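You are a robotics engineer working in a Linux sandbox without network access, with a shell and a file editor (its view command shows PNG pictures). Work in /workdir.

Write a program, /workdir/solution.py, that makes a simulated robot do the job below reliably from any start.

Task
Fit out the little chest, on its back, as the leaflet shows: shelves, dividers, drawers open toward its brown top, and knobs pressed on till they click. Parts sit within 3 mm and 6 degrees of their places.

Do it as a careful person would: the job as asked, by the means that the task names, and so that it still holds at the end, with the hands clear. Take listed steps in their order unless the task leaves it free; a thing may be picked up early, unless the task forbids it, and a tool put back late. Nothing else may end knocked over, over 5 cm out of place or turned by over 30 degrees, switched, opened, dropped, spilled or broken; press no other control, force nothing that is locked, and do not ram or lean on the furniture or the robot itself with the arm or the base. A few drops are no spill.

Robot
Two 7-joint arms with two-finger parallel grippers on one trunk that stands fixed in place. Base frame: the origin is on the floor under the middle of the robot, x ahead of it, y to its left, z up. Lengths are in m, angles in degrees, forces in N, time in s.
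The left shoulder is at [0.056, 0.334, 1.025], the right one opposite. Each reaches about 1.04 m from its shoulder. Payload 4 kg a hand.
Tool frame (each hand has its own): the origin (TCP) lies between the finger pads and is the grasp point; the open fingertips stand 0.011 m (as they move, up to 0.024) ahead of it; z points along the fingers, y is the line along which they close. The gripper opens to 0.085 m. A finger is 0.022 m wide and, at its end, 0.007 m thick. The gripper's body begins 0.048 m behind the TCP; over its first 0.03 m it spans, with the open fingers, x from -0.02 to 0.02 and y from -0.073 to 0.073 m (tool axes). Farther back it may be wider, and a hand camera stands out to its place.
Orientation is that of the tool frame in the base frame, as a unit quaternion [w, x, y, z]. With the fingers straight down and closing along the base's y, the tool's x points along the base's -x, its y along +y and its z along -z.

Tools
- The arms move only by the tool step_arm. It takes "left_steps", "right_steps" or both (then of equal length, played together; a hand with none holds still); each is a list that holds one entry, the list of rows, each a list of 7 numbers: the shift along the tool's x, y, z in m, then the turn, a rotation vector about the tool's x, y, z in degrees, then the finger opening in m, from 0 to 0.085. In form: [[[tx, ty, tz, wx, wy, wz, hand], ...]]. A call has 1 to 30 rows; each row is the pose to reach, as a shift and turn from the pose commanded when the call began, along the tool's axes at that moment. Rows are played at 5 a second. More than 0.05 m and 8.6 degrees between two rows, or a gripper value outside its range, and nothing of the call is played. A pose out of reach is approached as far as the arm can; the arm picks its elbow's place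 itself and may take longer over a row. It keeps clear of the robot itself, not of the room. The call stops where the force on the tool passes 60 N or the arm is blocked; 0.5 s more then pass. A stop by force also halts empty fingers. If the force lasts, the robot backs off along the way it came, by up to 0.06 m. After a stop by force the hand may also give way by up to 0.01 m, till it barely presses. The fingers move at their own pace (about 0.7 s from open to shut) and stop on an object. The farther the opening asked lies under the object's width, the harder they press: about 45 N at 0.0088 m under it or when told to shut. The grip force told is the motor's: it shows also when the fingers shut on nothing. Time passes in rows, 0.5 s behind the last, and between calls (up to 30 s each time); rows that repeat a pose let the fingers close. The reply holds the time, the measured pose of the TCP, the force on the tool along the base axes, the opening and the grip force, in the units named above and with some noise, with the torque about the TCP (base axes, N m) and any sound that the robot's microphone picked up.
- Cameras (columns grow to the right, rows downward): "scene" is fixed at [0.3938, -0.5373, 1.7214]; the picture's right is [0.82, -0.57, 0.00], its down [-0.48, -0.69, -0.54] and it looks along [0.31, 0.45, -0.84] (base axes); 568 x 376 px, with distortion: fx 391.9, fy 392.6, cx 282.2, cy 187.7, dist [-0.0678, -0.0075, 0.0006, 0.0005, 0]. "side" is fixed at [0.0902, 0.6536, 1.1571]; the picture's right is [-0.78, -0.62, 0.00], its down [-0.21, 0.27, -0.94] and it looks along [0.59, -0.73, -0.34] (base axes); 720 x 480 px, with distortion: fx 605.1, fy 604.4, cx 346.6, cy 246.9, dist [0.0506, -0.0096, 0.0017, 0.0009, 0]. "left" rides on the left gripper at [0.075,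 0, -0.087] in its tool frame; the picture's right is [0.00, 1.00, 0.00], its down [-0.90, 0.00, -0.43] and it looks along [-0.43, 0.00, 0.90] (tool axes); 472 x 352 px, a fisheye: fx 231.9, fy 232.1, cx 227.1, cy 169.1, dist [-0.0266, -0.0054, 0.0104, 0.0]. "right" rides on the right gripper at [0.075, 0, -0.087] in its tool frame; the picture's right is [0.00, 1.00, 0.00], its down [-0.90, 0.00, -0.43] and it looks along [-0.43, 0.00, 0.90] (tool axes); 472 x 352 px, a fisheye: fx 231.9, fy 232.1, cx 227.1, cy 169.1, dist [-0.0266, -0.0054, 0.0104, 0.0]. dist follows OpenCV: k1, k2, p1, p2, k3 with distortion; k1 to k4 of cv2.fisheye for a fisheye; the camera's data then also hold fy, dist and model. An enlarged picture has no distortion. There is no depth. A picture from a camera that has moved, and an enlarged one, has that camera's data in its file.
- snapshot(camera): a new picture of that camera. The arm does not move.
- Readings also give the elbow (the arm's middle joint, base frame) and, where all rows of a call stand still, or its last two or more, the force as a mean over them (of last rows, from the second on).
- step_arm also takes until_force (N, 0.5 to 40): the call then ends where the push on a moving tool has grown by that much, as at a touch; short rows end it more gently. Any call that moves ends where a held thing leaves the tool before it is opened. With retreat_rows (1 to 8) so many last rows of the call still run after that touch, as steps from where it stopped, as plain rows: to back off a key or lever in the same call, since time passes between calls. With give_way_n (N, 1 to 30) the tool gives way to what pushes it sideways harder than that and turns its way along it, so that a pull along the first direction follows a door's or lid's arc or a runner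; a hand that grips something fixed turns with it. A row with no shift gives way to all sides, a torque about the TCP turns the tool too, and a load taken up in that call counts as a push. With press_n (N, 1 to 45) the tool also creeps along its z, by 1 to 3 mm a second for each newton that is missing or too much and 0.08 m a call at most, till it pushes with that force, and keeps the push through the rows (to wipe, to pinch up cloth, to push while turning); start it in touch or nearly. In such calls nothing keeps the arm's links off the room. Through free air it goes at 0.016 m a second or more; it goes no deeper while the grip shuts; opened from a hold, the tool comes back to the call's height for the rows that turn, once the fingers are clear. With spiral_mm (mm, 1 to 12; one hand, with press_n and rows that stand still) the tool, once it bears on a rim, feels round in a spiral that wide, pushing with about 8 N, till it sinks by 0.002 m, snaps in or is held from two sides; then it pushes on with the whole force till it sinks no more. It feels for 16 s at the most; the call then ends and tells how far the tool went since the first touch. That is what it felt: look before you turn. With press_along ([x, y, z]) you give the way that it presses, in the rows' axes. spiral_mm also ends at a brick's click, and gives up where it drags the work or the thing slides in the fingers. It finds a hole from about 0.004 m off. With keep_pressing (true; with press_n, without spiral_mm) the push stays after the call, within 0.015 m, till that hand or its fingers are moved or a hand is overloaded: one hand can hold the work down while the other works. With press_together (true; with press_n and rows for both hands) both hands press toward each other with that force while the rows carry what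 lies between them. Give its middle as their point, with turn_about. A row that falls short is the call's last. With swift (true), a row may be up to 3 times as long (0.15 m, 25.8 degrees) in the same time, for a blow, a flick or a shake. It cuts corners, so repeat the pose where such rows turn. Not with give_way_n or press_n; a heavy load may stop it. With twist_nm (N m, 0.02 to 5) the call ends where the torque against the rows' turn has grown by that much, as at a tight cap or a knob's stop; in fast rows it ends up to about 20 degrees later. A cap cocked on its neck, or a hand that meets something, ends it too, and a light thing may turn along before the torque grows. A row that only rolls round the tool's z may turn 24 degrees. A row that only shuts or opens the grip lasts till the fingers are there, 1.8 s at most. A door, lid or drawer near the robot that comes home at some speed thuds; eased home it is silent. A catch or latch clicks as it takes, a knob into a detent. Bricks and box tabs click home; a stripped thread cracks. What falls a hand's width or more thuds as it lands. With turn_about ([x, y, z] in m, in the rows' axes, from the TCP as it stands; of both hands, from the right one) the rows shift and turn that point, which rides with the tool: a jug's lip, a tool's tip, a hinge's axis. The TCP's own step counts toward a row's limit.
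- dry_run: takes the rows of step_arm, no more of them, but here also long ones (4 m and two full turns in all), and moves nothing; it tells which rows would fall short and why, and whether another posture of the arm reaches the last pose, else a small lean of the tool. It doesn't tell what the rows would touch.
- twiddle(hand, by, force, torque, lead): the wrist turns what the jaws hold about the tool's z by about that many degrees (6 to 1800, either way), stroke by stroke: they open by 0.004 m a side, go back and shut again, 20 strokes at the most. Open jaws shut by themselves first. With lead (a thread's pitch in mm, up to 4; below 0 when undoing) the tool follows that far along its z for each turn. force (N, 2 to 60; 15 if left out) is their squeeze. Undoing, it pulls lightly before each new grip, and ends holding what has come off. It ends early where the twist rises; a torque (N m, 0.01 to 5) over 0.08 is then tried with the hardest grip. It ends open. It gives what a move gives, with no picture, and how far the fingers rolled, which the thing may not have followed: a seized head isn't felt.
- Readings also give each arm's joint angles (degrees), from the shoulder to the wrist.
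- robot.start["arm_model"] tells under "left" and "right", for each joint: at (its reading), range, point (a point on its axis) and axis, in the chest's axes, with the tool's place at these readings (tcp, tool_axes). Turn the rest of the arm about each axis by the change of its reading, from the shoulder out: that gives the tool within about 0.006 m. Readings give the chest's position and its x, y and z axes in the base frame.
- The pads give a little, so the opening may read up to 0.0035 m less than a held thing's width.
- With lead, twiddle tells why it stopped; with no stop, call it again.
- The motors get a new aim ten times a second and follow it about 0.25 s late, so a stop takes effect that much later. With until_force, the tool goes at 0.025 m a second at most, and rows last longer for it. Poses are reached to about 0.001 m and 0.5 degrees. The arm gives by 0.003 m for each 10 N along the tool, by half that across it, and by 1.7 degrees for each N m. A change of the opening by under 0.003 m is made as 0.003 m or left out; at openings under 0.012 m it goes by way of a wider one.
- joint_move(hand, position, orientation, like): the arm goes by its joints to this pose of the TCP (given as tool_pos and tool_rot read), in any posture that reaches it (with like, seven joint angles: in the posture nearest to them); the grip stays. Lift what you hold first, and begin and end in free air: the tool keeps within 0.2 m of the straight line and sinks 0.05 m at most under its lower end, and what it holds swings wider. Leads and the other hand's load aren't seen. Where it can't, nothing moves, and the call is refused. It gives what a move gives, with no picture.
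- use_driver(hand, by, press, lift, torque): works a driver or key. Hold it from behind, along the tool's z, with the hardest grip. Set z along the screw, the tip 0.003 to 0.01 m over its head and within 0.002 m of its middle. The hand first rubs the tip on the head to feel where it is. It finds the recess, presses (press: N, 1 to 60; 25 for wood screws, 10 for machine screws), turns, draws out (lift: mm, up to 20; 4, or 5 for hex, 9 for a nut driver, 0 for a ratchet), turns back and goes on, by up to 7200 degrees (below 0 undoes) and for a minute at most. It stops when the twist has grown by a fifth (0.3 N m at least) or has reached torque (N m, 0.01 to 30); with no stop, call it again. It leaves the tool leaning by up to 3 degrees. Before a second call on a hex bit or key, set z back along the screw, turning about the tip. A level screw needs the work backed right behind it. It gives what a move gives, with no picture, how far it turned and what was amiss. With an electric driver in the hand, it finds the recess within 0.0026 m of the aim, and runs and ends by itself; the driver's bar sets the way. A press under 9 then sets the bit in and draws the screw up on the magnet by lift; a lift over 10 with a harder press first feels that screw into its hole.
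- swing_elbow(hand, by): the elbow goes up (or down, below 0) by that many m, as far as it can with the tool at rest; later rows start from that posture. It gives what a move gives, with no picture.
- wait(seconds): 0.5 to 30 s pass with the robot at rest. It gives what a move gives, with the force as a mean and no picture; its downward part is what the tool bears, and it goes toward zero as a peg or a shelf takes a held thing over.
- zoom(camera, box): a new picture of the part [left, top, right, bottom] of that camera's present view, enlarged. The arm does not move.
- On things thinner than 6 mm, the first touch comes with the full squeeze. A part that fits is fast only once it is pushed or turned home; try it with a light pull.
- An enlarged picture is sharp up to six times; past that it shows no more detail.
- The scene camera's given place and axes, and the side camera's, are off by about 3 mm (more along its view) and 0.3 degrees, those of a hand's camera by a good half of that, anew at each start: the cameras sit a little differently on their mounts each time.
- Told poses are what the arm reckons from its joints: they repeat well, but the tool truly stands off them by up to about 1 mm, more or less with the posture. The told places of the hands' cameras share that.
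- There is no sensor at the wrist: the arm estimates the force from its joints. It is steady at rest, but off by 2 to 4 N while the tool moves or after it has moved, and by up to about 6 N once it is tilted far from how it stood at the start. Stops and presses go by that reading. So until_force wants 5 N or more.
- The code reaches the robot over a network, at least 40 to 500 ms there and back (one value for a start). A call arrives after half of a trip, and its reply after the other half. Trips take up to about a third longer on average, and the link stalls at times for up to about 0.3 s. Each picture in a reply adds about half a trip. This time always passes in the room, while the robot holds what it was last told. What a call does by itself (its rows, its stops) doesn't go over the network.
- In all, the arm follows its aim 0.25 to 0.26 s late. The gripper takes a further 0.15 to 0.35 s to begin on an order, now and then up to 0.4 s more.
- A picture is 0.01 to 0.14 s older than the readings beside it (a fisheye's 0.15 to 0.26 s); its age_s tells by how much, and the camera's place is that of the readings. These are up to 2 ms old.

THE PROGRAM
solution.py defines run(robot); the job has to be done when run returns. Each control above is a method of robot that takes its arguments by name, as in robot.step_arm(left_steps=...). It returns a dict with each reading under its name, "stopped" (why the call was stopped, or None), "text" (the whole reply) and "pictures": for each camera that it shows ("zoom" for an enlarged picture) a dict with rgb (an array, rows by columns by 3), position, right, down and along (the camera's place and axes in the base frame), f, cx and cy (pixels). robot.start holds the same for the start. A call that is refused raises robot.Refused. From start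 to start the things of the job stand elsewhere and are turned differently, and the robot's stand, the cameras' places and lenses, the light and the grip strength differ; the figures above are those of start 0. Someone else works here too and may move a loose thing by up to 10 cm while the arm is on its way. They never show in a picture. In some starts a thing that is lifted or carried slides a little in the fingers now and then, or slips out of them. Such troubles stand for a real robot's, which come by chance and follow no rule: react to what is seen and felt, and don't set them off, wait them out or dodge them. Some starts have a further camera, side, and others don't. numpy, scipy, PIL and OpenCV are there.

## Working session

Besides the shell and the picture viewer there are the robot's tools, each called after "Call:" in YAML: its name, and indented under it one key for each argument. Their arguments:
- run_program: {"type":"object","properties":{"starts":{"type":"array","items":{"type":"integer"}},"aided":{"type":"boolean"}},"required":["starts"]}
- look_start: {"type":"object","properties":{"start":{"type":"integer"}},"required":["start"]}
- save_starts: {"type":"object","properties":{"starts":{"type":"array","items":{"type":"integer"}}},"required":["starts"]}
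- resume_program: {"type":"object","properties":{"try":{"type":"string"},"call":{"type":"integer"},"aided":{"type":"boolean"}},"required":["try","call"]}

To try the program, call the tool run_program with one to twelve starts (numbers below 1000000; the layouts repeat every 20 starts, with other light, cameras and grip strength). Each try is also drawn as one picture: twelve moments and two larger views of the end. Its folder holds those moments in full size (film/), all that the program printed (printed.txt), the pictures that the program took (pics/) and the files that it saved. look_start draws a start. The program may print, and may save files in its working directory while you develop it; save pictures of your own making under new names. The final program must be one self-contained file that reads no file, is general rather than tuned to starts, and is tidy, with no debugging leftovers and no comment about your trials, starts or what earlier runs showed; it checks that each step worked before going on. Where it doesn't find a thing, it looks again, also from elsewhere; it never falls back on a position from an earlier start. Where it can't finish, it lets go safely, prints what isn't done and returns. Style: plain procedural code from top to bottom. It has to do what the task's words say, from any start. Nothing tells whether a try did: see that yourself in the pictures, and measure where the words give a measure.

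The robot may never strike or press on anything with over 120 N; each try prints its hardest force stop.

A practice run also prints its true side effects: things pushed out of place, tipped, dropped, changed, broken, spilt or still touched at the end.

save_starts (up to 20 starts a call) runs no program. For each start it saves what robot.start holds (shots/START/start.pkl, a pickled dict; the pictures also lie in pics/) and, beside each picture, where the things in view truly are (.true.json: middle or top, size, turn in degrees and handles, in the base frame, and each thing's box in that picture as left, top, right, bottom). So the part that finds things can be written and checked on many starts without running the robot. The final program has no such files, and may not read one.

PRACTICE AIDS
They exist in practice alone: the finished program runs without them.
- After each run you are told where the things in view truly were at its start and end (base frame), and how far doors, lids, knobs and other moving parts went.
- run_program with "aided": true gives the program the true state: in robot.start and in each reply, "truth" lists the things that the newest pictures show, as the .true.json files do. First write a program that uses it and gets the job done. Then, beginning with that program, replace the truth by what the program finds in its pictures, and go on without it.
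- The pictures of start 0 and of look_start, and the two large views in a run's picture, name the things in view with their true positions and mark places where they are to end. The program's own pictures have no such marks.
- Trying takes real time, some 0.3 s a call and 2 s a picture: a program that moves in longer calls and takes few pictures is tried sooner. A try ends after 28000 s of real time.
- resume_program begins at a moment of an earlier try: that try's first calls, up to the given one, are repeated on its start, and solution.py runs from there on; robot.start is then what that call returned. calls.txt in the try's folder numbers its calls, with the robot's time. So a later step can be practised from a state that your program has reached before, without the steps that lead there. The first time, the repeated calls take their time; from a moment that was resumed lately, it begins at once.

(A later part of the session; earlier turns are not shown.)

```bash
cd /workdir && cat src/a_head.py src/b_vision.py
```

```text
"""Fit out the little chest as its leaflet shows: shelves, dividers, drawers, knobs.

Poses are 4 x 4 matrices in the base frame, lengths are in m, angles in degrees.
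The chest's frame lies in the middle of its rim, x toward the brown top, z up.
A part's frame lies in its middle, z up as it sits in the chest; a drawer is open toward its +y.
"""
from functools import lru_cache
from itertools import product
from types import SimpleNamespace

import cv2
import numpy as np
from scipy.optimize import least_squares
from scipy.spatial.transform import Rotation

X, Y, Z = np.eye(3)
HANDS = ("left", "right")

# The arms and hands.
UPPER_ARM, FOREARM, WRIST, STRETCH = 0.4208, 0.3144, 0.3095, 0.718
FULL_OPEN = 0.085
DOWN = np.diag([-1.0, 1.0, -1.0])

# The chest (half sizes) and the surfaces under it, from its rim.
INNER, OUTER, GROOVE_END, GROOVE, DEPTH, SLOT = (0.0705, 0.081), (0.0815, 0.092), 0.086, 0.0034, 0.050, 0.006
MAT_Z, TABLE_Z = -0.0615, -0.0705
MAT = ((-0.162, -0.42), (0.17, 0.42))
BENCH = ((-0.19, -0.60), (0.35, 0.50))
NOMINAL_RIM, RACK, ROOM_WALL = 0.83, 0.010, -0.615

# The parts, and the leaflet's steps: kind, colour, size, place in the chest.
PLATE, WALL, PEG_RADIUS, PEG_HEIGHT = 0.0102, 0.004, 0.003, 0.008
HEAD_RADIUS, HEAD_HEIGHT, DOME, STEM_RADIUS = 0.009, 0.009, 0.0024, 0.0073
SHELF, DIVIDER, KNOB = (0.169, 0.006, 0.050), (0.042, 0.006, 0.056), (0.018, 0.018, 0.018)
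RACKS = {"shelf": (0.197, 0.081, RACK), "divider": (0.060, 0.120, RACK)}
SHELF_PLACES = [(0.0245, 0.0), (-0.0245, 0.0)]
DIVIDER_PLACES = [(0.049, -0.028), (0.049, 0.028), (0.0, 0.0)]
DRAWER_DEPTH, DRAWER_HEIGHT, DRAWER_SEAT, KNOB_SEAT = 0.0415, 0.060, -0.0194, 0.0393
DRAWERS = [("red", 0.0485, (0.049, 0.056)), ("yellow", 0.0485, (0.049, 0.0)), ("blue", 0.0485, (0.049, -0.056)),
           ("green", 0.0765, (0.0, 0.042)), ("pink", 0.0765, (0.0, -0.042)), ("purple", 0.1587, (-0.049, 0.0))]

S = SimpleNamespace()


# ---------------------------------------------------------------- geometry

def unit(v):
    return v / np.maximum(np.linalg.norm(v, axis=-1, keepdims=True), 1e-12)


def dot(a, b):
    return (a * b).sum(-1)


def turn(vector):
    """Rotation matrices for rotation vectors in degrees."""
    vector = np.asarray(vector, float)
    return Rotation.from_rotvec(vector.reshape(-1, 3), degrees=True).as_matrix().reshape(vector.shape + (3,))


def turn_of(R):
    """Rotation vectors in degrees for rotation matrices."""
    return Rotation.from_matrix(R.reshape(-1, 3, 3)).as_rotvec(degrees=True).reshape(R.shape[:-1])


def about(axis, angles):
    return turn(np.multiply.outer(angles, axis))


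def frame(position=(0, 0, 0), R=np.eye(3)):
    position = np.asarray(position, float)
    T = np.zeros(np.broadcast_shapes(position.shape[:-1], R.shape[:-2]) + (4, 4))
    T[..., :3, :3], T[..., :3, 3], T[..., 3, 3] = R, position, 1
    return T


def inverse(T):
    R = np.swapaxes(T[..., :3, :3], -1, -2)
    return frame(-(R @ T[..., :3, 3:])[..., 0], R)


def carry(T, points):
    """Points given in the frame T, in the frame that T is given in."""
    return points @ np.swapaxes(T[..., :3, :3], -1, -2) + T[..., None, :3, 3]


def shifted(T, by):
    return frame(T[..., :3, 3] + by, T[..., :3, :3])


def level(T):
    """The pose with the tilt taken out."""
    return frame(T[:3, 3], about(Z, np.degrees(np.arctan2(T[1, 0], T[0, 0]))))


def raised(T, by):
    return shifted(T, np.multiply.outer(by, Z))


def withdrawn(T, by):
    """Tool poses moved up as steeply as they can be without a shift along the fingers' closing."""
    return shifted(T, by * unit(Z - T[..., :3, 1] * T[..., 2:3, 1]))


def turned(T, vector, centre):
    R = turn(vector)
    return frame(centre + (R @ (T[..., :3, 3] - centre)[..., None])[..., 0], R @ T[..., :3, :3])


def apart(A, B):
    """Distance and angle between poses."""
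    trace = (A[..., :3, :3] * B[..., :3, :3]).sum((-1, -2))
    return np.linalg.norm(A[..., :3, 3] - B[..., :3, 3], axis=-1), np.degrees(np.arccos(np.clip((trace - 1) / 2, -1, 1)))


def between(A, B, share):
    share = np.asarray(share, float)[..., None]
    R = turn(share * turn_of(B[:3, :3] @ A[:3, :3].T)) @ A[:3, :3]
    return frame(A[:3, 3] + share * (B[:3, 3] - A[:3, 3]), R)


def grid(*ranges):
    return np.stack(np.meshgrid(*ranges, indexing="ij"), -1).reshape(-1, len(ranges))


def box(low, high, T=np.eye(4)):
    """A box as its pose and half sizes."""
    low, high = np.array(low, float), np.array(high, float)
    return T @ frame((low + high) / 2), np.abs(high - low) / 2


def skin(boxes, spacing, faces=1):
    """Points on the surface of boxes, or only on their edges, where two faces meet."""
    points = []
    for T, half in boxes:
        inside = grid(*[np.linspace(-h, h, int(np.ceil(2 * h / spacing)) + 1) for h in half])
        points.append(carry(T, inside[(np.abs(inside) > half - 1e-9).sum(1) >= faces]))
    return np.concatenate(points)


def gap(points, boxes, most=0.05):
    """The least distance of each cloud of points (..., n, 3) from the boxes, negative inside."""
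    least = np.full(points.shape[:-2], most)
    if not points.size:
        return least
    low, high = points.min(-2), points.max(-2)
    for T, half in boxes:
        reach = np.abs(T[:3, :3]) @ half + most
        near = ((low < T[:3, 3] + reach) & (high > T[:3, 3] - reach)).all(-1)
        if near.any():
            out = np.abs((points[near] - T[:3, 3]) @ T[:3, :3]) - half
            distance = np.sqrt((np.maximum(out, 0) ** 2).sum(-1)) + np.minimum(out.max(-1), 0)
            least[near] = np.minimum(least[near], distance.min(-1))
    return least


def free_share(eye, points, boxes, grow=0.0):
    """The share of the way from the eye to each point that lies before the first box."""
    share = np.ones(points.shape[:-1])
    for T, half in boxes:
        start, ray = (eye - T[:3, 3]) @ T[:3, :3], (points - eye) @ T[:3, :3]
        ray = np.where(np.abs(ray) < 1e-9, 1e-9, ray)
        a, b = (-half - grow - start) / ray, (half + grow - start) / ray
        enter, leave = np.minimum(a, b).max(-1), np.maximum(a, b).min(-1)
        share = np.where((enter < leave) & (enter > 0), np.minimum(share, enter), share)
    return share


def hidden(eye, points, boxes, grow=0.0):
    return free_share(eye, points, boxes, grow) < 0.99


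# ---------------------------------------------------------------- what stands in the way

def fingertip(opening):
    """How far the fingertips stand ahead of the TCP."""
    return np.sqrt(0.05715 ** 2 - (opening / 2 - 0.0054) ** 2) - 0.0325


def finger_boxes(opening):
    tip, inner = fingertip(opening), opening / 2
    return [box((-0.011, side * inner, tip - 0.038), (0.011, side * (inner + thick), tip - short))
            for side in (-1, 1) for thick, short in ((0.0075, 0), (0.014, 0.014))]


def body_boxes(opening):
    tip, inner = fingertip(opening), opening / 2
    boxes = [box((-0.02, -0.04, -0.08), (0.02, 0.04, -0.048)),
             box((-0.04, -0.042, -0.16), (0.04, 0.042, -0.08)),
             box((-0.057, -0.02, -0.122), (-0.04, 0.02, -0.082)),
             box((0.04, -0.047, -0.166), (0.08, 0.047, -0.136))]
    for side in (-1, 1):
        boxes.append(box((-0.02, side * (inner + 0.002), tip - 0.058), (0.02, side * min(inner + 0.033, 0.073), tip - 0.038)))
        boxes.append(box((-0.02, side * 0.005, -0.08), (0.02, side * min(inner + 0.058, 0.073), tip - 0.058)))
    return boxes


def hand_at(pose, opening):
    return [(pose @ T, half) for T, half in finger_boxes(opening) + body_boxes(opening)]


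@lru_cache(None)
def hand_points(opening):
    """Points on the hand, its camera and the wrist, in the tool's frame."""
    camera = box((0.066, -0.016, -0.116), (0.099, 0.016, -0.08))
    wrist = box((-0.04, -0.04, -0.35), (0.04, 0.04, -0.19))
    return np.concatenate([skin(finger_boxes(opening), 0.012), skin(body_boxes(opening) + [camera], 0.04),
                           skin([wrist], 0.08)])


def chest_boxes(T):
    """The chest's walls, back, brown top and feet, and the battens that hold it."""
    boxes = [box((-OUTER[0], -OUTER[1], MAT_Z), (OUTER[0], OUTER[1], -DEPTH), T),
             box((OUTER[0], -0.098, MAT_Z), (OUTER[0] + 0.007, 0.098, 0.002), T),
             box((-0.096, -0.052, MAT_Z), (0.102, 0.052, MAT_Z + 0.012), T),
             box((-0.05, -0.106, MAT_Z), (0.05, 0.106, MAT_Z + 0.012), T)]
    for side in (-1, 1):
        boxes.append(box((side * INNER[0], -OUTER[1], MAT_Z), (side * OUTER[0], OUTER[1], 0), T))
        boxes.append(box((-OUTER[0], side * INNER[1], MAT_Z), (OUTER[0], side * OUTER[1], 0), T))
        boxes.append(box((-0.104, side * 0.06, MAT_Z), (-OUTER[0], side * 0.084, -0.004), T))
    return boxes


def ground_boxes():
    return [box(MAT[0] + (TABLE_Z,), MAT[1] + (MAT_Z,), S.bench), box((-0.18, -0.62, -0.2), (0.6, 1.0, TABLE_Z), S.bench)]


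def room_boxes():
    """The leaflet, the oven, the crockery and the wall round the bench."""
    easel = S.bench @ frame((0.183, 0, TABLE_Z), about(Y, 33))
    return [box((0, -0.12, 0), (0.15, 0.345, 0.32), easel),
            box((0.33, -0.48, TABLE_Z), (0.7, -0.11, 0.19), S.bench),
            box((0.23, 0.335, TABLE_Z), (0.7, 0.9, 0.03), S.bench),
            box((-1.0, -0.9, -0.8), (1.0, ROOM_WALL, 1.0), S.bench)]


def part_boxes(part, pose):
    boxes = [(pose, part.half)]
    if part.kind == "knob":
        boxes = [(pose @ frame(R=R), part.half * (1, 0.42, 1)) for R in about(Z, np.arange(0, 180, 45))]
    if part.kind == "drawer":
        top = part.half[2]
        boxes.append(box((-PEG_RADIUS, -PEG_RADIUS, top), (PEG_RADIUS, PEG_RADIUS, top + PEG_HEIGHT), pose))
    return boxes


def rack_boxes():
    return [(rack.pose, rack.half) for rack in S.racks.values()]


def loose_boxes(but=None):
    held = [load.part for load in S.load.values() if load]
    return [b for part in S.parts if part.pose is not None and part is not but and not any(part is h for h in held)
            for b in part_boxes(part, part.pose)]


def obstacles(but=None):
    """Everything that stands on the bench, without the bench itself."""
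    if S.chest is None:
        return []
    return chest_boxes(S.chest) + room_boxes() + rack_boxes() + loose_boxes(but)


# ---------------------------------------------------------------- the arms

def posture(hand, T):
    """The arm's stretch and angles at tool poses, with the elbow up."""
    arm = T[..., :3, 3] - WRIST * T[..., :3, 2] - S.shoulder[hand]
    stretch = np.linalg.norm(arm, axis=-1)
    elbow = np.arccos(np.clip((stretch ** 2 - UPPER_ARM ** 2 - FOREARM ** 2) / (2 * UPPER_ARM * FOREARM), -1, 1))
    pitch = np.arccos(arm[..., 2] / stretch) - np.arctan2(FOREARM * np.sin(elbow), UPPER_ARM + FOREARM * np.cos(elbow))
    ahead = unit(arm * (1, 1, 0))
    forearm, across = ahead * np.sin(pitch + elbow)[..., None] + Z * np.cos(pitch + elbow)[..., None], np.cross(Z, ahead)
    x, y, z = np.moveaxis(T[..., :3, :3], -1, 0)
    twist, bend = np.arctan2(dot(across, z), dot(np.cross(across, forearm), z)), np.arccos(np.clip(dot(forearm, z), -1, 1))
    roll = np.arctan2(dot(forearm, y), dot(forearm, x))
    angles = np.degrees(np.stack([np.arctan2(arm[..., 1], arm[..., 0]), pitch, 0 * pitch, elbow, twist, bend, -roll], -1))
    return SimpleNamespace(stretch=stretch, angles=angles, twist=angles[..., 4], bend=angles[..., 5], roll=np.degrees(roll),
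                           elbow_y=S.shoulder[hand][1] + UPPER_ARM * np.sin(pitch) * ahead[..., 1])


def swept(hand, start, goal):
    """The tool's poses while the joints go evenly from one pose to another."""
    first, last = posture(hand, np.array([start, goal])).angles
    poses = frame(S.shoulder[hand])
    for angles, axis, length in zip(np.linspace(first, last, 25).T, (Z, Y, Z, Y, Z, Y, Z), (0, UPPER_ARM, 0, FOREARM, 0, WRIST, 0)):
        poses = poses @ frame(R=about(axis, angles)) @ frame(length * Z)
    return poses @ frame(R=about(Z, 180))


def strain(hand, T):
    """How awkward tool poses are for the arm; infinite where it can't take them."""
    arm = posture(hand, T)
    lean = np.degrees(np.arccos(np.clip(-T[..., 2, 2], -1, 1)))
    wall = ROOM_WALL + (0 if S.bench is None else S.bench[1, 3])
    possible = ((arm.stretch > 0.3) & (arm.stretch < STRETCH) & (arm.bend > 22) & (arm.bend < 111) & (arm.elbow_y > wall + 0.09)
                & (np.abs(arm.twist) < 100) & (np.abs(arm.roll) < 152) & (lean < 72))
    cost = (lean / 35) ** 2 + 0.3 * (arm.roll / 150) ** 2 + (arm.roll / 150) ** 4 + np.maximum(arm.stretch - 0.69, 0) * 20 + np.maximum(40 - arm.bend, 0) / 20
    return np.where(possible, cost, np.inf)


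def within_reach(hand, poses):
    """The poses, with the tool leaning outward where the arm is too short for them."""
    for _ in range(4):
        excess = np.maximum(posture(hand, poses).stretch - STRETCH - 0.002, 0)
        axis = unit(np.cross(poses[..., :3, 2], poses[..., :3, 3] - S.shoulder[hand]))
        poses = turned(poses, axis * np.degrees(excess / WRIST)[..., None], poses[..., :3, 3])
    return poses


def tool(hand):
    w, x, y, z = S.reading[hand + "_tool_rot"]
    return frame(S.arm_error[hand] + S.reading[hand + "_tool_pos"], Rotation.from_quat([x, y, z, w]).as_matrix())


def straight(start, goal, step=0.04, swing=7.5):
    distance, angle = apart(start, goal)
    count = int(max(distance / step, angle / swing)) + 1
    return list(between(start, goal, np.arange(1, count + 1) / count))


def along(poses):
    """Rows that lead through the poses."""
    return [row for start, goal in zip(poses, poses[1:]) for row in straight(start, goal)]


def heed(reply):
    """Keep a move's readings, after the fingers have shut if a load slipped out; True if the move was stopped."""
    S.clicked |= any(sound in reply["text"] for sound in ("snap", "click"))
    S.reading = S.robot.wait(seconds=1) if "left the tool" in (reply["stopped"] or "") else reply
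    log_reply(reply)  #DBG
    return bool(reply["stopped"])


def play(hand, poses, opening=None, touching=False, **options):
    """Move the tool through the poses; False if the arm was stopped on the way."""
    if opening is not None:
        S.opening[hand] = float(np.clip(opening, 0, FULL_OPEN))
    for first in range(0, len(poses), 30):
        steps = inverse(S.aim[hand]) @ np.array(poses[first:first + 30])
        rows = np.c_[steps[:, :3, 3], turn_of(steps[:, :3, :3]), np.full(len(steps), S.opening[hand])]
        stopped = heed(S.robot.step_arm(**{hand + "_steps": [rows.tolist()]}, **options))
        aim = poses[first:first + 30][-1]
        if not stopped and not touching and apart(aim, tool(hand))[0] > 0.0013:
            S.reading = S.robot.wait(seconds=0.5)
            CALLS[0] += 1  #DBG
        distance, angle = apart(aim, tool(hand))
        log_move(hand, aim, len(rows), touching, options)  #DBG
        if stopped:
            S.aim[hand] = tool(hand)
            return False
        if touching:
            S.aim[hand] = aim
        else:
            S.aim[hand] = between(aim, tool(hand), 0.35 if distance < 0.0016 and angle < 0.8 else 1.0)
< truncated lines 356-697 >
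...   """1 for the pixels that the hand and the room's things leave free, 0 for the others."""
    if "free" not in view.maps:
        room = [] if S.bench is None else room_boxes()
        view.maps["free"] = 1 - np.maximum(covered(view, hand_boxes(view), 0, 0.001), covered(view, room, NOMINAL_RIM))
    return view.maps["free"]


def discount(view, boxes, lines, distance):
    """Have a picture's edges not count at points on known lines, and its plain colours count little on known boxes."""
    T = camera(view)
    row, column, inside = pixel_index(view, carry(inverse(T), lines[~hidden(T[:3, 3], lines, boxes, -0.001)]))
    view.known_edges[row[inside], column[inside]] = 1
    view.known_edges = cv2.dilate(view.known_edges, np.ones((2 * round(0.001 * view.f / distance) + 1,) * 2))
    view.known_faces, view.maps = covered(view, boxes, 0), {}


def balance(view):
    """Take the colour cast of a hand's camera from a picture of the cream chest on its green mat."""
    pixels = shades(view).reshape(-1, 3)
    pixels = pixels[(pixels.max(1) < 250) & (pixels.max(1) > 60) & (pixels.min(1) > 0.7 * pixels.max(1))]
    if len(pixels) > 1000:
        tints = pixels / pixels[:, 1:2]
        cream = np.median(tints[np.argsort(-tints.sum(1))[len(tints) // 25:len(tints) // 5]], 0)
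        gain = np.clip(CREAM / cream, 0.88, 1.12)
        S.gain[view.hand] = gain / gain.min()


def paint(view, colour):
    """1 for the pixels of a colour, -1 for others, 0 where glare or the hand hides it."""
    if colour not in view.maps:
        rgb = np.float32(np.minimum(shades(view) * S.gain[view.hand] / 255, 1))
        hue, saturation, value = cv2.split(cv2.cvtColor(rgb, cv2.COLOR_RGB2HSV))
        greenish = (rgb[..., 1] - (rgb[..., 0] + rgb[..., 2]) / 2) / (value + 0.01)
        white = (saturation < 0.21) & (greenish < 0.042) & (value > 0.3)
        if colour == "white":
            found = np.where(white, 1, -1)
        elif colour in ("lit", "shaded"):
            wood = np.float32(paint(view, "wood") > 0)
            around = [cv2.GaussianBlur(image, (0, 0), 0.05 * view.f) + 1e-6 for image in (wood * value, wood)]
            light = np.tanh(7 * (value * around[1] / around[0] - 1))
            found = np.where(wood > 0, light if colour == "lit" else -light, -1)
        else:
            middle, spread, least, most = HUES[colour]
            least = np.where(value > 0.78, min(least, 0.2), least)
            match = (np.abs((hue - middle + 180) % 360 - 180) < spread) & (saturation > least) & (saturation <= most)
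            found = np.where(match & (value > 0.06), 1, np.where(white & (colour != "wood"), 0.4, -1))
        if colour in ("white", "wood"):
            found = np.minimum(found, 1 - 0.7 * view.known_faces)
        view.maps[colour] = np.float32(found) * unhidden(view)
    return view.maps[colour]


def shades(view):
    """The picture without its finest grain."""
    if "shades" not in view.maps:
        view.maps["shades"] = cv2.GaussianBlur(np.float32(view.rgb), (0, 0), 0.7)
    return view.maps["shades"]


def ridges(view, blur):
    """The edges of the picture as vectors of twice their angle, spread over so many pixels."""
    level = int(np.clip(np.round(2 * np.log2(max(blur, 1))), 0, 8))
    if level not in view.maps:
        across, down = (cv2.Sobel(np.log(shades(view) + 40), -1, k, 1 - k, scale=0.125) for k in (1, 0))
        xx, yy, xy = (across * across).mean(2), (down * down).mean(2), (across * down).mean(2)
        power = xx + yy
        scale = unhidden(view) * (1 - view.known_edges) / (cv2.dilate(power, np.ones((3, 3))) + 0.02 ** 2)
        sigma = 2 ** (level / 2)
        spread = cv2.GaussianBlur(np.dstack([(xx - yy) * scale, 2 * xy * scale]), (0, 0), sigma)
        view.maps[level] = np.tanh(spread * (0.5 + sigma))
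    return view.maps[level]


def pixel_index(view, local):
    """Rows and columns of points given in the camera's frame, and whether they lie in the picture."""
    pixels = np.rint(local[..., :2] / np.maximum(local[..., 2:], 0.01) * view.f + view.centre).astype(int)
    inside = np.clip(pixels, 0, np.array(view.rgb.shape[1::-1]) - 1)
    return inside[..., 1], inside[..., 0], (inside == pixels).all(-1)


def likeness(looks, poses, views, blur, most=300):
    """How well a thing at each of the poses agrees with the pictures' colours and edges."""
    total, count = np.zeros((2, len(poses)))
    creases = np.flatnonzero(looks.crease)[:most]
    edge, along, first, second = (a[creases] for a in (looks.edge, looks.along, looks.first, looks.second))
    face, normal, area, colour = (a[:most] for a in (looks.face, looks.normal, looks.area, looks.colour))
    for view in views:
        row, column, inside = pixel_index(view, carry(inverse(camera(view)), poses[:, :3, 3]))
        if len(views) > 1 and not inside.any():
            continue
        count += inside * unhidden(view)[row, column]
        paints = np.array([paint(view, name) for name in looks.names])
        distance = np.linalg.norm(poses[:, :3, 3].mean(0) - camera(view)[:3, 3])
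        directions = ridges(view, blur * view.f / distance)
        for start in range(0, len(poses), 500):
            T = inverse(camera(view)) @ poses[start:start + 500]
            eye = inverse(T)[:, :3, 3]
            local, way = carry(T, edge), along @ np.swapaxes(T[:, :3, :3], 1, 2)
            du, dv = (way[..., k] - local[..., k] / np.maximum(local[..., 2], 0.01) * way[..., 2] for k in (0, 1))
            row, column, inside = pixel_index(view, local)
            seen = inside & ((eye @ first.T > dot(edge, first)) | (eye @ second.T > dot(edge, second)))
            found, length = directions[row, column], np.hypot(du, dv) + 1e-6
            sharp = (found[..., 0] * (dv * dv - du * du) - found[..., 1] * 2 * du * dv) / length ** 2
            row, column, inside = pixel_index(view, carry(T, face))
            facing = np.maximum(eye @ normal.T - dot(face, normal), 0) / np.linalg.norm(eye, axis=1)[:, None]
            total[start:start + 500] += (2 * (seen * np.minimum(length, 1) * (sharp - 0.1)).mean(1)
                                         + 2 * (inside * facing * paints[colour, row, column]) @ area / area.sum())
    return total / np.maximum(count, min(len(views), 2))


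def edges_seen(looks, pose, view, reach, blockers):
    """For each visible sample of a thing's edges: its place, the way across it, how far off the picture has it, and a weight."""
    T = camera(view)
    eye = carry(inverse(pose), T[None, :3, 3])[0]
    sight = unit(eye - looks.edge + looks.radius * (looks.first + looks.second))
    a, b = dot(sight, looks.first)[:, None], dot(sight, looks.second)[:, None]
    bulge = np.where(a * b < 0, unit(np.abs(b) * looks.first + np.abs(a) * looks.second), unit(looks.first + looks.second))
    own = looks.edge + looks.radius * (bulge - looks.first - looks.second)
    seen = (np.maximum(a, b)[:, 0] > 0.04) & (looks.crease | (a * b < 0)[:, 0])
    seen &= ~hidden(eye, own + 0.0006 * bulge + 0.001 * sight, looks.boxes)
    points, along = carry(pose, own[seen]), looks.along[seen] @ pose[:3, :3].T
    local = carry(inverse(T), points)
    pixels = local[:, :2] / np.maximum(local[:, 2:], 0.01) * view.f + view.centre
    across = np.cross(along, unit(points - T[:3, 3]))
    seen = ((pixels > 3) & (pixels < np.array(view.rgb.shape[1::-1]) - 4)).all(1) & (np.linalg.norm(across, axis=1) > 0.25)
    seen &= ~hidden(T[:3, 3], points, hand_boxes(view) + blockers, 0.0005) & (view.known_edges[pixel_index(view, local)[:2]] == 0)
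    points, pixels, depth, across = points[seen], pixels[seen], local[seen, 2], unit(across[seen])
    if not len(points):
        return SimpleNamespace(points=points, across=across, offset=depth, weight=depth, pixel=depth, bloom=depth, pixels=pixels)
    slope = (across @ T[:3, :3])[:, :2]
    pixel = depth / view.f * np.linalg.norm(slope, axis=1)
    normal = unit(slope)
    span = max(reach / np.median(pixel), 1.5)
    steps = np.arange(-np.ceil(span) - 1, np.ceil(span) + 1.1, 0.5)
    profile = 0
    for aside in (-2, -1, 0, 1, 2):
        probe = np.float32((pixels + aside * normal[:, ::-1] * (1, -1))[:, None] + steps[:, None] * normal[:, None])
        profile = profile + cv2.remap(shades(view), probe[..., 0], probe[..., 1], cv2.INTER_CUBIC, borderMode=cv2.BORDER_REPLICATE) / 5
    rise = np.sqrt(((profile[:, 2:] - profile[:, :-2]) ** 2).mean(2))
    before, here, after = rise[:, :-2], rise[:, 1:-1], rise[:, 2:]
    offsets = steps[2:-2] + 0.25 * np.clip((before - after) / np.minimum(before - 2 * here + after, -1e-9), -1, 1)
    contrast = here / (profile[:, 2:-2].mean(2) + 40)
    contrast *= (here >= before) & (here > after) & (contrast > 0.009)
    rows, best = np.arange(len(points)), (contrast / (contrast + 0.05) * np.exp(-0.7 * (offsets / span) ** 2)).argmax(1)
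    burnt = np.clip((profile - 235) / 18, 0, 1).mean(2)
    bloom = burnt[rows, np.maximum(best - 3, 0)] - burnt[rows, np.minimum(best + 7, len(steps) - 1)]
    contrast = contrast[rows, best]
    return SimpleNamespace(points=points, across=across, offset=offsets[rows, best] * pixel, pixel=pixel, bloom=bloom * pixel,
                           weight=contrast ** 2 / (contrast ** 2 + 0.018 ** 2), pixels=pixels)


def levers(found, T):
    """How a small shift and turn along the axes of the frame T move the edges across themselves."""
    across = found.across @ T[:3, :3]
    return np.c_[across, np.radians(np.cross(carry(inverse(T), found.points), across))]


def nudge(step):
    return frame(step[..., :3], turn(step[..., 3:]))


def difference(A, B):
    """The shift and turn from A to B along the axes of A."""
    T = inverse(A) @ B
    return np.concatenate([T[..., :3, 3], turn_of(T[..., :3, :3])], -1)


def gathered(found, *names):
    return [np.concatenate([getattr(f, name) for f in found]) for name in names]


def solve(lever, found, prior, spread, reach):
    """The step that puts the edges where the pictures have them; stray edges count little."""
    offset, weight, pixel, bloom = gathered(found, "offset", "weight", "pixel", "bloom")
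    lever, prior, spread = np.c_[lever, bloom], np.r_[prior, 0.3], np.r_[spread, 0.3]
    noise = np.hypot(0.0003, 0.8 * pixel)
    step = np.zeros(len(spread))
    for width in reach * np.array([2, 1, 0.7, 0.5, 0.4]):
        trust = weight / noise ** 2 / (1 + ((offset - lever @ step) / np.maximum(width, 0.5 * noise)) ** 2)
        step = np.linalg.solve((lever.T * trust) @ lever + np.diag(spread ** -2.0), (lever.T * trust) @ offset + prior / spread ** 2)
    log_solve(step, offset - lever @ step, weight, pixel)  #DBG
    return step[:-1]


def support(found):
    """The share of the edges in sight that the pictures bear out."""
    offset, weight, pixel, bloom = gathered(found, "offset", "weight", "pixel", "bloom")
    return (weight * np.exp(-((offset - 0.4 * bloom) / np.hypot(0.0005, pixel)) ** 2)).sum() / (len(offset) + 5)


def fit(looks, pose, views, spread, blockers=(), expected=None, reaches=(0.002, 0.0012, 0.0008, 0.0006)):
    """A thing's pose from its edges, held near the expected one by the spread, and the edges' support."""
    expected = pose if expected is None else expected
    for reach in reaches:
        found = [edges_seen(looks, pose, view, reach, list(blockers)) for view in views]
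        lever = np.concatenate([levers(f, pose) for f in found])
        pose = pose @ nudge(solve(lever, found, difference(pose, expected), np.array(spread), reach))
    return pose, support([edges_seen(looks, pose, view, reaches[-1], list(blockers)) for view in views])


def polish(looks, pose, views, spread, blockers, expected=None):
    """Like fit, but with further starts round the best pose for as long as the edges' support is weak."""
    expected = pose if expected is None else expected
    random = np.random.default_rng(3)
    best = fit(looks, pose, views, spread, blockers, expected)
    for _ in range(16):
        if best[1] > 0.8:
            break
        start = best[0] @ nudge(0.5 * random.normal(size=6) * spread)
        best = max(best, fit(looks, start, views, spread, blockers, expected, (0.005, 0.003, 0.002, 0.001, 0.0006)), key=lambda found: found[1])
    return best


def home_in(looks, pose, views, spread, rounds=(0.003, 0.002, 0.0013, 0.001)):
    """The likeliest pose near a given one, by ever closer samples."""
    random = np.random.default_rng(1)
    middle, width = np.zeros(6), np.array(spread, float)
    for blur in rounds:
        steps = np.r_[[middle], middle + random.normal(size=(160, 6)) * width]
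        merit = likeness(looks, pose @ nudge(steps), views, blur, 160) - 0.004 * ((steps / spread) ** 2).sum(1)
        best = steps[np.argsort(-merit)[:10]]
        middle, width = best[:5].mean(0), 0.6 * best.std(0) + 0.25 * width
    return pose @ nudge(middle)


def distinct(poses, merit, count, distance=0.008, angle=25):
    """The best few of the poses that differ from each other."""
    kept = []
    poses = poses[np.argsort(-merit)]
    while len(poses) and len(kept) < count:
        kept.append(poses[0])
        far, turned_by = apart(poses, poses[0])
        poses = poses[(far > distance) | (turned_by > angle)]
    return kept


def sift(looks, poses, views, blur, allowed, count, distance):
    """The few likeliest of very many poses, among those that are allowed."""
    for most, kept in ((25, 3000), (80, 400)):
        if len(poses) > kept:
            poses = poses[np.argsort(-likeness(looks, poses, views, blur, most))[:kept]]
        if allowed:
            poses = poses[allowed(poses)]
    return distinct(poses, likeness(looks, poses, views, blur), count, distance) if len(poses) else []


def triangulate(points, views):
    """Those of the points at which three pictures agree on an edge, and the edges' directions."""
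    normals, middle = np.zeros((len(points), 0, 3)), points.mean(0)
    for view in views:
        T = camera(view)
        local = carry(inverse(T), points)
        row, column, inside = pixel_index(view, local)
        ridge = ridges(view, 0.0007 * view.f / np.linalg.norm(middle - T[:3, 3]))[row, column]
        kept = inside & (np.linalg.norm(ridge, axis=1) > 0.3)
        angle = np.arctan2(ridge[kept, 1], ridge[kept, 0]) / 2
        normal = unit(np.cross(np.c_[-np.sin(angle), np.cos(angle), 0 * angle], local[kept])) @ T[:3, :3].T
        points, normals = points[kept], np.concatenate([normals[kept], normal[:, None]], 1)
    _, spread, axes = np.linalg.svd(normals)
    kept = (spread[:, 2] < 0.05) & (spread[:, 1] > 0.2)
    return points[kept], axes[kept, 2]


def coloured(points, views, colour, least=0.5):
    """In how many of the pictures each point has the colour."""
    count = np.zeros(points.shape[:-1])
    for view in views:
        row, column, inside = pixel_index(view, carry(inverse(camera(view)), points))
        count += inside & (paint(view, colour)[row, column] > least)
    return count
```

```bash
cd /workdir && cat src/c_find.py
```

```text
# ---------------------------------------------------------------- finding the chest and the parts

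# The ways in which parts may rest.
STANCES = {"drawer": [np.eye(3), about(X, 90), about(X, -90), about(Y, 90), about(Y, -90)],
           "knob": [np.eye(3), about(Y, 90), about(Y, 180)],
           "board": [np.eye(3), about(X, 90), about(Y, 90)]}
IN_RACK = [np.eye(3), about(X, 4.5), about(X, -4.5)]


def spot_chest(view):
    """The chest's pose in a picture, or None."""
    balance(view)
    points = grid(np.arange(0.35, 0.95, 0.006), np.arange(-0.5, 0.5, 0.006), [NOMINAL_RIM])
    pattern = grid((-0.045, 0, 0.045), (-0.045, 0, 0.045), [0])
    points = points[sum(coloured(points + shift, [view], "white") for shift in pattern) > 5]
    poses = frame(points[:, None], about(Z, np.arange(0, 360, 5))).reshape(-1, 4, 4)
    best, spread = (2.2, None), (0.005, 0.005, 0.005, 0.3, 0.3, 2.5)
    for pose in sift(S.chest_looks, poses, [view], 0.004, None, 5, 0.008):
        pose, backing = fit(S.chest_looks, home_in(S.chest_looks, pose, [view], spread), [view], spread)
        merit = backing + likeness(S.chest_looks, pose[None], [view], 0.001)[0]
        if backing > 0.45 and merit > best[0]:
            best = merit, pose
    return best[1]


def calibrate(views):
    """Fit the chest, how the cameras sit on their mounts and how the arms differ, to pictures of the chest."""
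    sightings = []
    for view in views:
        balance(view)
        spread = (0.003, 0.003, 0.003, 0.4, 0.4, 0.5)
        pose, backing = fit(S.chest_looks, home_in(S.chest_looks, S.chest, [view], spread), [view], spread)
        if backing > 0.45:
            sightings.append((view, inverse(camera(view)) @ pose))
    if len(sightings) < len(views):
        return False

    def unpack(steps):
        return S.chest @ nudge(steps[:6]), dict(zip(HANDS, nudge(steps[6:18].reshape(2, 6)))), dict(zip(HANDS, (steps[18:], -steps[18:])))

    def misfit(steps):
        chest, mounts, arms = unpack(steps)
        seen = [difference(chest, shifted(view.told, arms[view.hand]) @ mounts[view.hand] @ pose) for view, pose in sightings]
        return np.r_[np.ravel(np.divide(seen, [0.0003] * 3 + [0.1] * 3)), difference(level(chest), chest) / 0.03,
                     steps[6:18] / np.tile([0.0015, 0.0015, 0.003] + [0.2] * 3, 2), steps[18:] / 0.0006]

    S.chest, S.mount_error, S.arm_error = unpack(least_squares(misfit, np.zeros(21), x_scale="jac").x)
    S.bench = frame(S.chest[:3, 3], about(Z, 90 * np.round(np.degrees(np.arctan2(S.chest[1, 0], S.chest[0, 0])) / 90)))
    return True


def aligned(view, blockers):
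    """The picture, with its camera's place corrected by the chest's edges."""
    spread = (0.001, 0.001, 0.0007, 0.05, 0.05, 0.15)
    chest, backing = fit(S.chest_looks, S.chest, [view], spread, blockers, reaches=(0.0025, 0.0015, 0.001, 0.0006))
    log("   chest", view.hand, "backing %.2f" % backing, dstr(S.chest, chest))  #DBG
    if backing > 0.35:
        view.fix = S.chest @ inverse(chest)
    return view


def new_part(name):
    widths = {colour: width for colour, width, _ in DRAWERS}
    half = np.array({"shelf": SHELF, "divider": DIVIDER, "knob": KNOB}.get(name) or (widths[name], DRAWER_DEPTH, DRAWER_HEIGHT)) / 2
    kind = "drawer" if name in widths else "knob" if name == "knob" else "board"
    looks = drawer_shape(half, name) if kind == "drawer" else knob_shape() if kind == "knob" else board_shape(half, True)
    return SimpleNamespace(name=name, kind=kind, half=half, looks=looks, colour={"board": "wood", "knob": "white"}.get(kind, name),
                           pose=None, spot=None, slot=None, racked=kind == "board", adrift=False, placed=False, tries=0, misses=0)


def set_racked(part, racked):
    if part.kind == "board":
        part.racked, part.looks = racked, board_shape(part.half, racked)


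def ground(points):
    """The height of the mat or the table under the points."""
    local = carry(inverse(S.bench), points)[..., :2]
    return S.bench[2, 3] + np.where(((local > MAT[0]) & (local < MAT[1])).all(-1), MAT_Z, TABLE_Z)


def rested(part, pose):
    """The pose laid flat on the ground if it nearly is so, else None."""
    axis = np.abs(pose[2, :3]).argmax()
    flat = turned(pose, np.degrees(np.cross(pose[:3, axis] * np.sign(pose[2, axis]), Z)), pose[:3, 3])
    flat[2, 3] = ground(pose[None, :3, 3])[0] + part.half[axis]
    distance, angle = apart(pose, flat)
    return flat if distance < (0.006 if part.racked else 0.003) and angle < 3 else None


def around(part):
    """The things that may hide a part or lie under it."""
    return chest_boxes(S.chest) + loose_boxes(part) + ([] if part.racked else rack_boxes())


def vacant(part, poses):
    """Whether the part could lie at the poses without reaching into other things or into the ground."""
    core = grid(np.linspace(-0.8, 0.8, 9), (-0.5, 0.5), (-0.5, 0.6)) * part.half
    ends = corners(part, poses, -0.003)
    return (gap(carry(poses, core), around(part) + room_boxes(), 0.002) > 0.0005) & (ends[..., 2].min(-1) > ground(ends).min(-1) - 0.003)


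def guesses(part, views, R, near=None):
    """Poses at which the part could rest on the bench, turned by R and any yaw, as far as its colour tells."""
    spacing = 0.004 if part.kind == "drawer" else 0.003
    spots = carry(S.bench, grid(*[np.arange(a, b, spacing) for a, b in zip(*BENCH)], [0]))
    if near:
        spots = spots[np.linalg.norm(spots[:, :2] - near[0][:2], axis=1) < near[1]]
    height = np.abs(R[2]) @ part.half
    spots[:, 2] = ground(spots) + 2 * height
    colour = "lit" if part.racked else part.colour
    least = 0.3 if near and part.kind == "drawer" else 0.5
    spots = spots[coloured(spots, views, colour, least) >= (1 if part.kind == "drawer" else min(2, len(views)))]
    spots = spots[gap(spots[:, None] - height * Z, obstacles(part), 0.002) > 0]
    if part.kind == "knob":
        return frame(spots[:, None] - height * Z, about(Z, np.arange(0, 360, 30 if abs(R[2, 2]) < 0.5 else 360)) @ R).reshape(-1, 4, 4)
    step = np.degrees(0.004 / np.linalg.norm(part.half[:2]))
    turns = about(Z, np.arange(0, 360 if part.kind == "drawer" else 180, step)) @ R
    ends = [spots[:, None] + turns @ X * (1, 1, 0) * share * part.half[0] for share in (-0.7, -0.35, 0.35, 0.7)]
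    likely = sum(coloured(end, views, colour, least) > 0 for end in ends) >= 3
    mark = (part.half[2] - PLATE / 2 if part.kind == "drawer" else part.half[2] * R[2, 2]) * Z
    return frame(spots[:, None] - height * Z - turns @ mark * (1, 1, 0), turns)[likely]


def leeway(part, pose, flat):
    """How far a part may differ from a guess, along its own axes; less so for one that lies flat on the ground."""
    turning = np.degrees(0.003 / np.linalg.norm(part.half[:2]))
    leaning = {"drawer": (7, 7, 7), "knob": (4, 4, 4), "board": (2, 1, 1)}[part.kind]
    up = np.abs(pose[2, :3])
    spread = np.r_[np.full(3, 0.003 if part.kind == "drawer" else 0.002), up * turning + (1 - up) * leaning]
    return np.where(np.r_[up > 0.9, up < 0.9] & flat, np.repeat((0.0004, 0.1), 3), spread)


def settle(part, guess, views, flat, refine=fit):
    """Improve a guess at a part's pose, and tell its edges' support, its likeness and its merit."""
    pose, backing = refine(part.looks, guess, views, 1.5 * leeway(part, guess, flat), around(part))
    alike = likeness(part.looks, pose[None], views, 0.001)[0]
    log_candidate(part, pose, backing, alike)  #DBG
    return SimpleNamespace(pose=pose, backing=backing, alike=alike, flat=flat, merit=(backing + 0.4 * alike + 0.03 * flat) * vacant(part, pose))


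def likeliest(part, found, views):
    """The pose that the pictures bear out best, after polishing the few best; None if they bear out none."""
    found = sorted(found, key=lambda f: -f.merit)[:3]
    found += [settle(part, f.pose, views, f.flat and part.kind == "knob", polish) for f in found if found[0].backing < 0.8]
    found = [f for f in found if f.backing > 0.5 and f.backing + f.alike > 0.85 and f.merit > 0]
    return max(found, key=lambda f: f.merit).pose if found else None


def search(part, views, near=None):
    """Fits of a part where it seems to rest on the bench."""
    small, stances = part.kind == "knob", IN_RACK if part.racked else STANCES[part.kind]
    blur = 0.003 if part.kind == "drawer" else 0.002
    poses = [pose for R in stances for pose in sift(part.looks, guesses(part, views, R, near), views, blur, lambda T: vacant(part, T),
                                                    *((20 if abs(R[2, 2]) < 0.5 else 6, 0.002) if small else (4, 0.008)))]
    if small or not poses:
        return [settle(part, pose, views, True) for pose in poses]
    poses = np.array(poses)[np.argsort(-likeness(part.looks, np.array(poses), views, blur))[:7]]
    return [settle(part, home_in(part.looks, pose, views, leeway(part, pose, flat)), views, flat) for pose in poses for flat in (True, False)]


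def rummage(part, views, spot, reach):
    """Fits of a part however it lies, from guesses that lay one of its edges along one that the pictures show."""
    random, size, count = np.random.default_rng(S.rounds), np.linalg.norm(part.half), 150000
    spacing = 0.001 + reach / 200
    steps = np.arange(-reach, reach, spacing)
    points = grid(spot[0] + steps, spot[1] + steps, S.bench[2, 3] + np.arange(TABLE_Z, 0.03 + min(size, 0.05), spacing))
    points, directions = triangulate(points, views)
    nearby = points[:, None] + 0.003 * np.r_[np.eye(3), -np.eye(3)]
    tinted = sum(coloured(nearby, views, colour, 0.2) for colour in part.looks.names).max(1, initial=0) >= 3
    log("   edge points", len(points), tinted.sum())  #DBG
    if not tinted.any():
        return []

    def rolled(x):
        y = unit(np.cross(x, random.normal(size=x.shape)))
        return np.stack([x, y, np.cross(x, y)], -1)

    seen, own = (random.choice(np.flatnonzero(among), count) for among in (tinted, part.looks.crease))
    directions = directions[seen] * random.choice((-1, 1), (count, 1))
    poses = frame(points[seen], rolled(directions)) @ inverse(frame(part.looks.edge[own], rolled(part.looks.along[own])))
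    spread = np.repeat((min(0.003, size / 10), np.degrees(0.004 / max(size, 0.03))), 3)
    for scale in (1, 0.7, 0.45):
        kept = sift(part.looks, poses, views, scale * spread[0], lambda T: vacant(part, T), int(40 * scale), 0.005)
        if not kept:
            return []
        steps = np.r_[np.zeros((1, 6)), scale * spread * random.normal(size=(150, 6))]
        poses = (np.array(kept)[:, None] @ nudge(steps)).reshape(-1, 4, 4)
    return [settle(part, pose, views, False) for pose in kept]


def hollowness(part, view):
    """Above 0 where a picture shows the drawer open toward its +y, below 0 for its -y, 0 where it doesn't tell."""
    w, d, h = part.half
    eye = camera(view)[:3, 3]
    facing = dot(unit(eye - part.pose[:3, 3]), part.pose[:3, 1])
    side, heights, widths = np.sign(facing), np.linspace(0.012 - h, h - PLATE - 0.006, 12), np.linspace(0.012 - w, w - 0.012, 16)
    rim, inside = (carry(part.pose, np.r_[grid((inset - w, w - inset), [side * d], heights), grid(widths, [side * d], [inset - h])])
                   for inset in (WALL / 2, WALL + 0.003))
    seen = ~hidden(eye, rim, hand_boxes(view) + obstacles(part), 0.001)
    light = []
    for points in (rim, inside):
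        row, column, within = pixel_index(view, carry(inverse(camera(view)), points))
        light.append(np.log(shades(view)[row, column].mean(1) + 10))
        seen &= within
    if abs(facing) < 0.3 or seen.sum() < 20:
        return 0.0
    return side * (np.abs(light[0] - light[1])[seen].mean() - 0.19)


def squared(part, pose):
    """Of the poses in which a part looks the same, one with a board's z upward or a knob's y level."""
    if part.kind != "knob":
        return pose @ frame(R=about(X, 180)) if part.kind == "board" and pose[2, 2] < 0 else pose
    z = pose[:3, 2]
    y = unit(np.cross(Z, z) if abs(z[2]) < 0.9 else np.cross(z, X))
    return frame(pose[:3, 3], np.c_[np.cross(y, z), y, z])


def corners(part, pose, margin=0.0):
    return carry(pose, grid(*[(-1, 1)] * 3) * (part.half + margin))


def side_hands(point):
    return HANDS if point[1] > S.bench[1, 3] else HANDS[::-1]


def find_chest():
    """Find the chest, calibrate both hands' cameras on it, and return the pictures taken on the way."""
    for hand, spot in (("left", (0.63, 0.0)), ("right", (0.63, -0.1)), ("left", (0.7, 0.2)), ("right", (0.7, -0.3))):
        first = look([hand], np.r_[spot, NOMINAL_RIM - 0.03], 0.24, 0.4, Z - 0.3 * X)
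        S.chest = first and spot_chest(first)
        if S.chest is not None:
            break
    else:
        return None
    S.bench = frame(S.chest[:3, 3])
    for slant in (0.0, 0.25):
        close, wide = [], [first]
        for hand, side in (("left", 1), ("right", -1)):
            for turn_, roll in enumerate((130, -20)):
                close.append(look([hand], S.chest[:3, 3] - 0.01 * Z, 0.13, 0.27, Z - slant * X, side * roll))
                wide.append(look_over(hand, turn_))
            stand_by(hand, watch_pose(hand))
            close.append(picture(hand, ball(S.chest[:3, 3], 0.13)))
        if all(close) and calibrate(close):
            S.aim = {hand: tool(hand) for hand in HANDS}
            return [view for view in wide if view]
    return None


def look_over(hand, round_):
    """A picture of one side of the bench, from another direction in each round."""
    spot, radius, distance = ((0.02, 0.27), 0.21, 0.34) if hand == "left" else ((0.05, -0.33), 0.26, 0.39)
    slant = [(-0.1, -0.35), (-0.25, 0.3), (0.15, 0.0), (-0.4, -0.1), (0.1, 0.35)][round_ % 5]
    return look([hand], carry(S.bench, np.array([(*spot, -0.05)]))[0], radius, distance,
                (slant[0], slant[1] * (1 if hand == "left" else -1), 1))


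def new_rack(boards):
    """The rack that the boards were seen in."""
    half, middle = np.array(RACKS[boards[0].name]) / 2, np.mean([board.slot[:3, 3] for board in boards], 0)
    pose = frame((*middle[:2], ground(middle[None])[0] + RACK / 2), boards[0].slot[:3, :3])
    size = np.r_[boards[0].half[:2] + (0.0013, 0.0008), RACK / 2]
    slots = [(frame(y * Y), size) for y in np.linspace(0.015 - half[1], half[1] - 0.015, len(boards))]
    return SimpleNamespace(pose=pose, half=half, slots=slots, looks=rack_shape(half, slots))


def refit(rack, views):
    pose, backing = fit(rack.looks, rack.pose, views, (0.003, 0.003, 0.0003, 0.05, 0.05, 1.5), chest_boxes(S.chest) + loose_boxes(), reaches=(0.004, 0.002, 0.001, 0.0006))
    log("   rack", "backing %.2f" % backing, dstr(rack.pose, pose))  #DBG
    if backing > 0.45:
        rack.pose = pose


def take_stock(views, names):
    """Search the pictures for the parts with these names whose places aren't known."""
    for name in names:
        for part in S.parts:
            if part.name == name and part.pose is None:
                pose = likeliest(part, search(part, views), views)
                if pose is None:
                    break
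                part.pose, part.spot, part.adrift = squared(part, pose), pose[:3, 3], False
                if part.racked:
                    part.slot = level(pose)
        boards = [part for part in S.parts if part.name == name]
        if name not in S.racks and all(board.slot is not None for board in boards):
            S.racks[name] = new_rack(boards)
            refit(S.racks[name], views)


def inspect(part):
    """Take close looks at a part on the bench, to know its pose well and a drawer's open side; False if it isn't there."""
    size, views = np.linalg.norm(part.half), []
    for sides in ((1, -1), (1,), (-1,)):
        if part.kind != "knob" and abs(part.pose[2, 1]) < 0.7:
            across, along = part.pose[:3, 1], part.pose[:3, 0] * (0.3 if part.kind == "board" else 0)
            toward = [Z + 0.7 * s * across + t * along for s in sides for t in (-1, 1)]
        else:
            toward = about(Z, np.arange(0, 360, 30)) @ (Z + 0.65 * X)
        view = look(side_hands(part.spot)[:1], part.spot, size + 0.025, 0.185 + size, toward) or look(HANDS, part.spot, size + 0.025, 0.2 + size, toward)
        views += [view] if view else []
        flat = rested(part, part.pose)
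        found = views and search(part, views, (part.spot, 0.035 + part.half[2])) + [
            settle(part, part.pose if flat is None else flat, views, flat is not None)]
        pose = likeliest(part, found, views)
        part.pose = None if pose is None else squared(part, pose)
        log_part("inspect", part)  #DBG
        if pose is None:
            return False
        part.spot = pose[:3, 3]
        hollow = sum(hollowness(part, view) for view in views) if part.kind == "drawer" else 1
        if hollow < 0:
            part.pose = part.pose @ frame(R=about(Z, 180))
        if abs(hollow) > 0.08:
            return True
    part.adrift = True
    return True


def seat_poses(part, spot, reach):
    """Poses that the part would have if it had dropped into a free seat within that reach of a spot."""
    seats = [seat for seat in S.seats if seat.name == part.name and seat.part is None]
    return [raised(seat.pose, height) for seat in seats if np.linalg.norm(seat.pose[:2, 3] - spot[:2]) < reach
            for height in np.arange(0, entry_height(part), 0.005)]


def pick_out(part, views, spot, radius):
    """A part's pose in three pictures of a spot's surroundings, however it lies, or None."""
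    for rack in S.racks.values():
        refit(rack, views)
    slots = [(rack.pose @ T, size) for rack in S.racks.values() for T, size in rack.slots]
    hints = seat_poses(part, spot, radius)
    if part.kind == "board":
        set_racked(part, True)
        upright = likeliest(part, search(part, views, (spot, radius)), views)
        if upright is not None and gap(raised(upright, RACK / 2 - part.half[2])[None, :3, 3], slots) < 0.002:
            return upright
        set_racked(part, False)
        hints += [] if upright is None else [upright]
    lines = np.concatenate([skin(around(part), 0.0015, 2)] + [skin([slot], 0.0015) for slot in slots])
    for view in views:
        discount(view, around(part), lines, np.linalg.norm(spot - camera(view)[:3, 3]))
    found = search(part, views, (spot, radius)) + rummage(part, views, spot, radius)
    return likeliest(part, found + [settle(part, pose, views, False) for pose in hints], views)


def hunt(part, spot, reach):
    """Look from three sides for a part within that reach of a spot; False if it doesn't show."""
    S.rounds += 1
    part.pose, radius = None, reach + np.linalg.norm(part.half)
    ways = about(Z, np.array([-80, 0, 80]) + 25 * (S.rounds % 3 - 1)) @ (Z - 0.45 * X)
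    views = [aligned(view, loose_boxes()) for way in ways if (view := look(side_hands(spot), spot, radius, 0.18 + radius, way))]
    pose = pick_out(part, views, spot, radius) if len(views) == 3 else None
    if pose is not None:
        part.pose, part.spot, part.adrift = squared(part, pose), pose[:3, 3], not part.racked and rested(part, pose) is None
    log_part("hunt %.3f %s %s v%d" % (reach, np.round(spot, 4).tolist(), part.adrift, views[0].n), part)  #DBG
    return pose is not None


def locate(part):
    """Make sure of a loose part's pose, and look round for it if it has fallen or been moved; False if it doesn't show."""
    spot = part.spot
    for reach in (0, 0.1, 0.2, 0.1):
        if reach:
            hunt(part, spot, reach)
        if part.pose is not None and (hunt(part, part.spot, 0.015) if part.adrift else inspect(part)):
            return True
    part.spot = None
    return False
```

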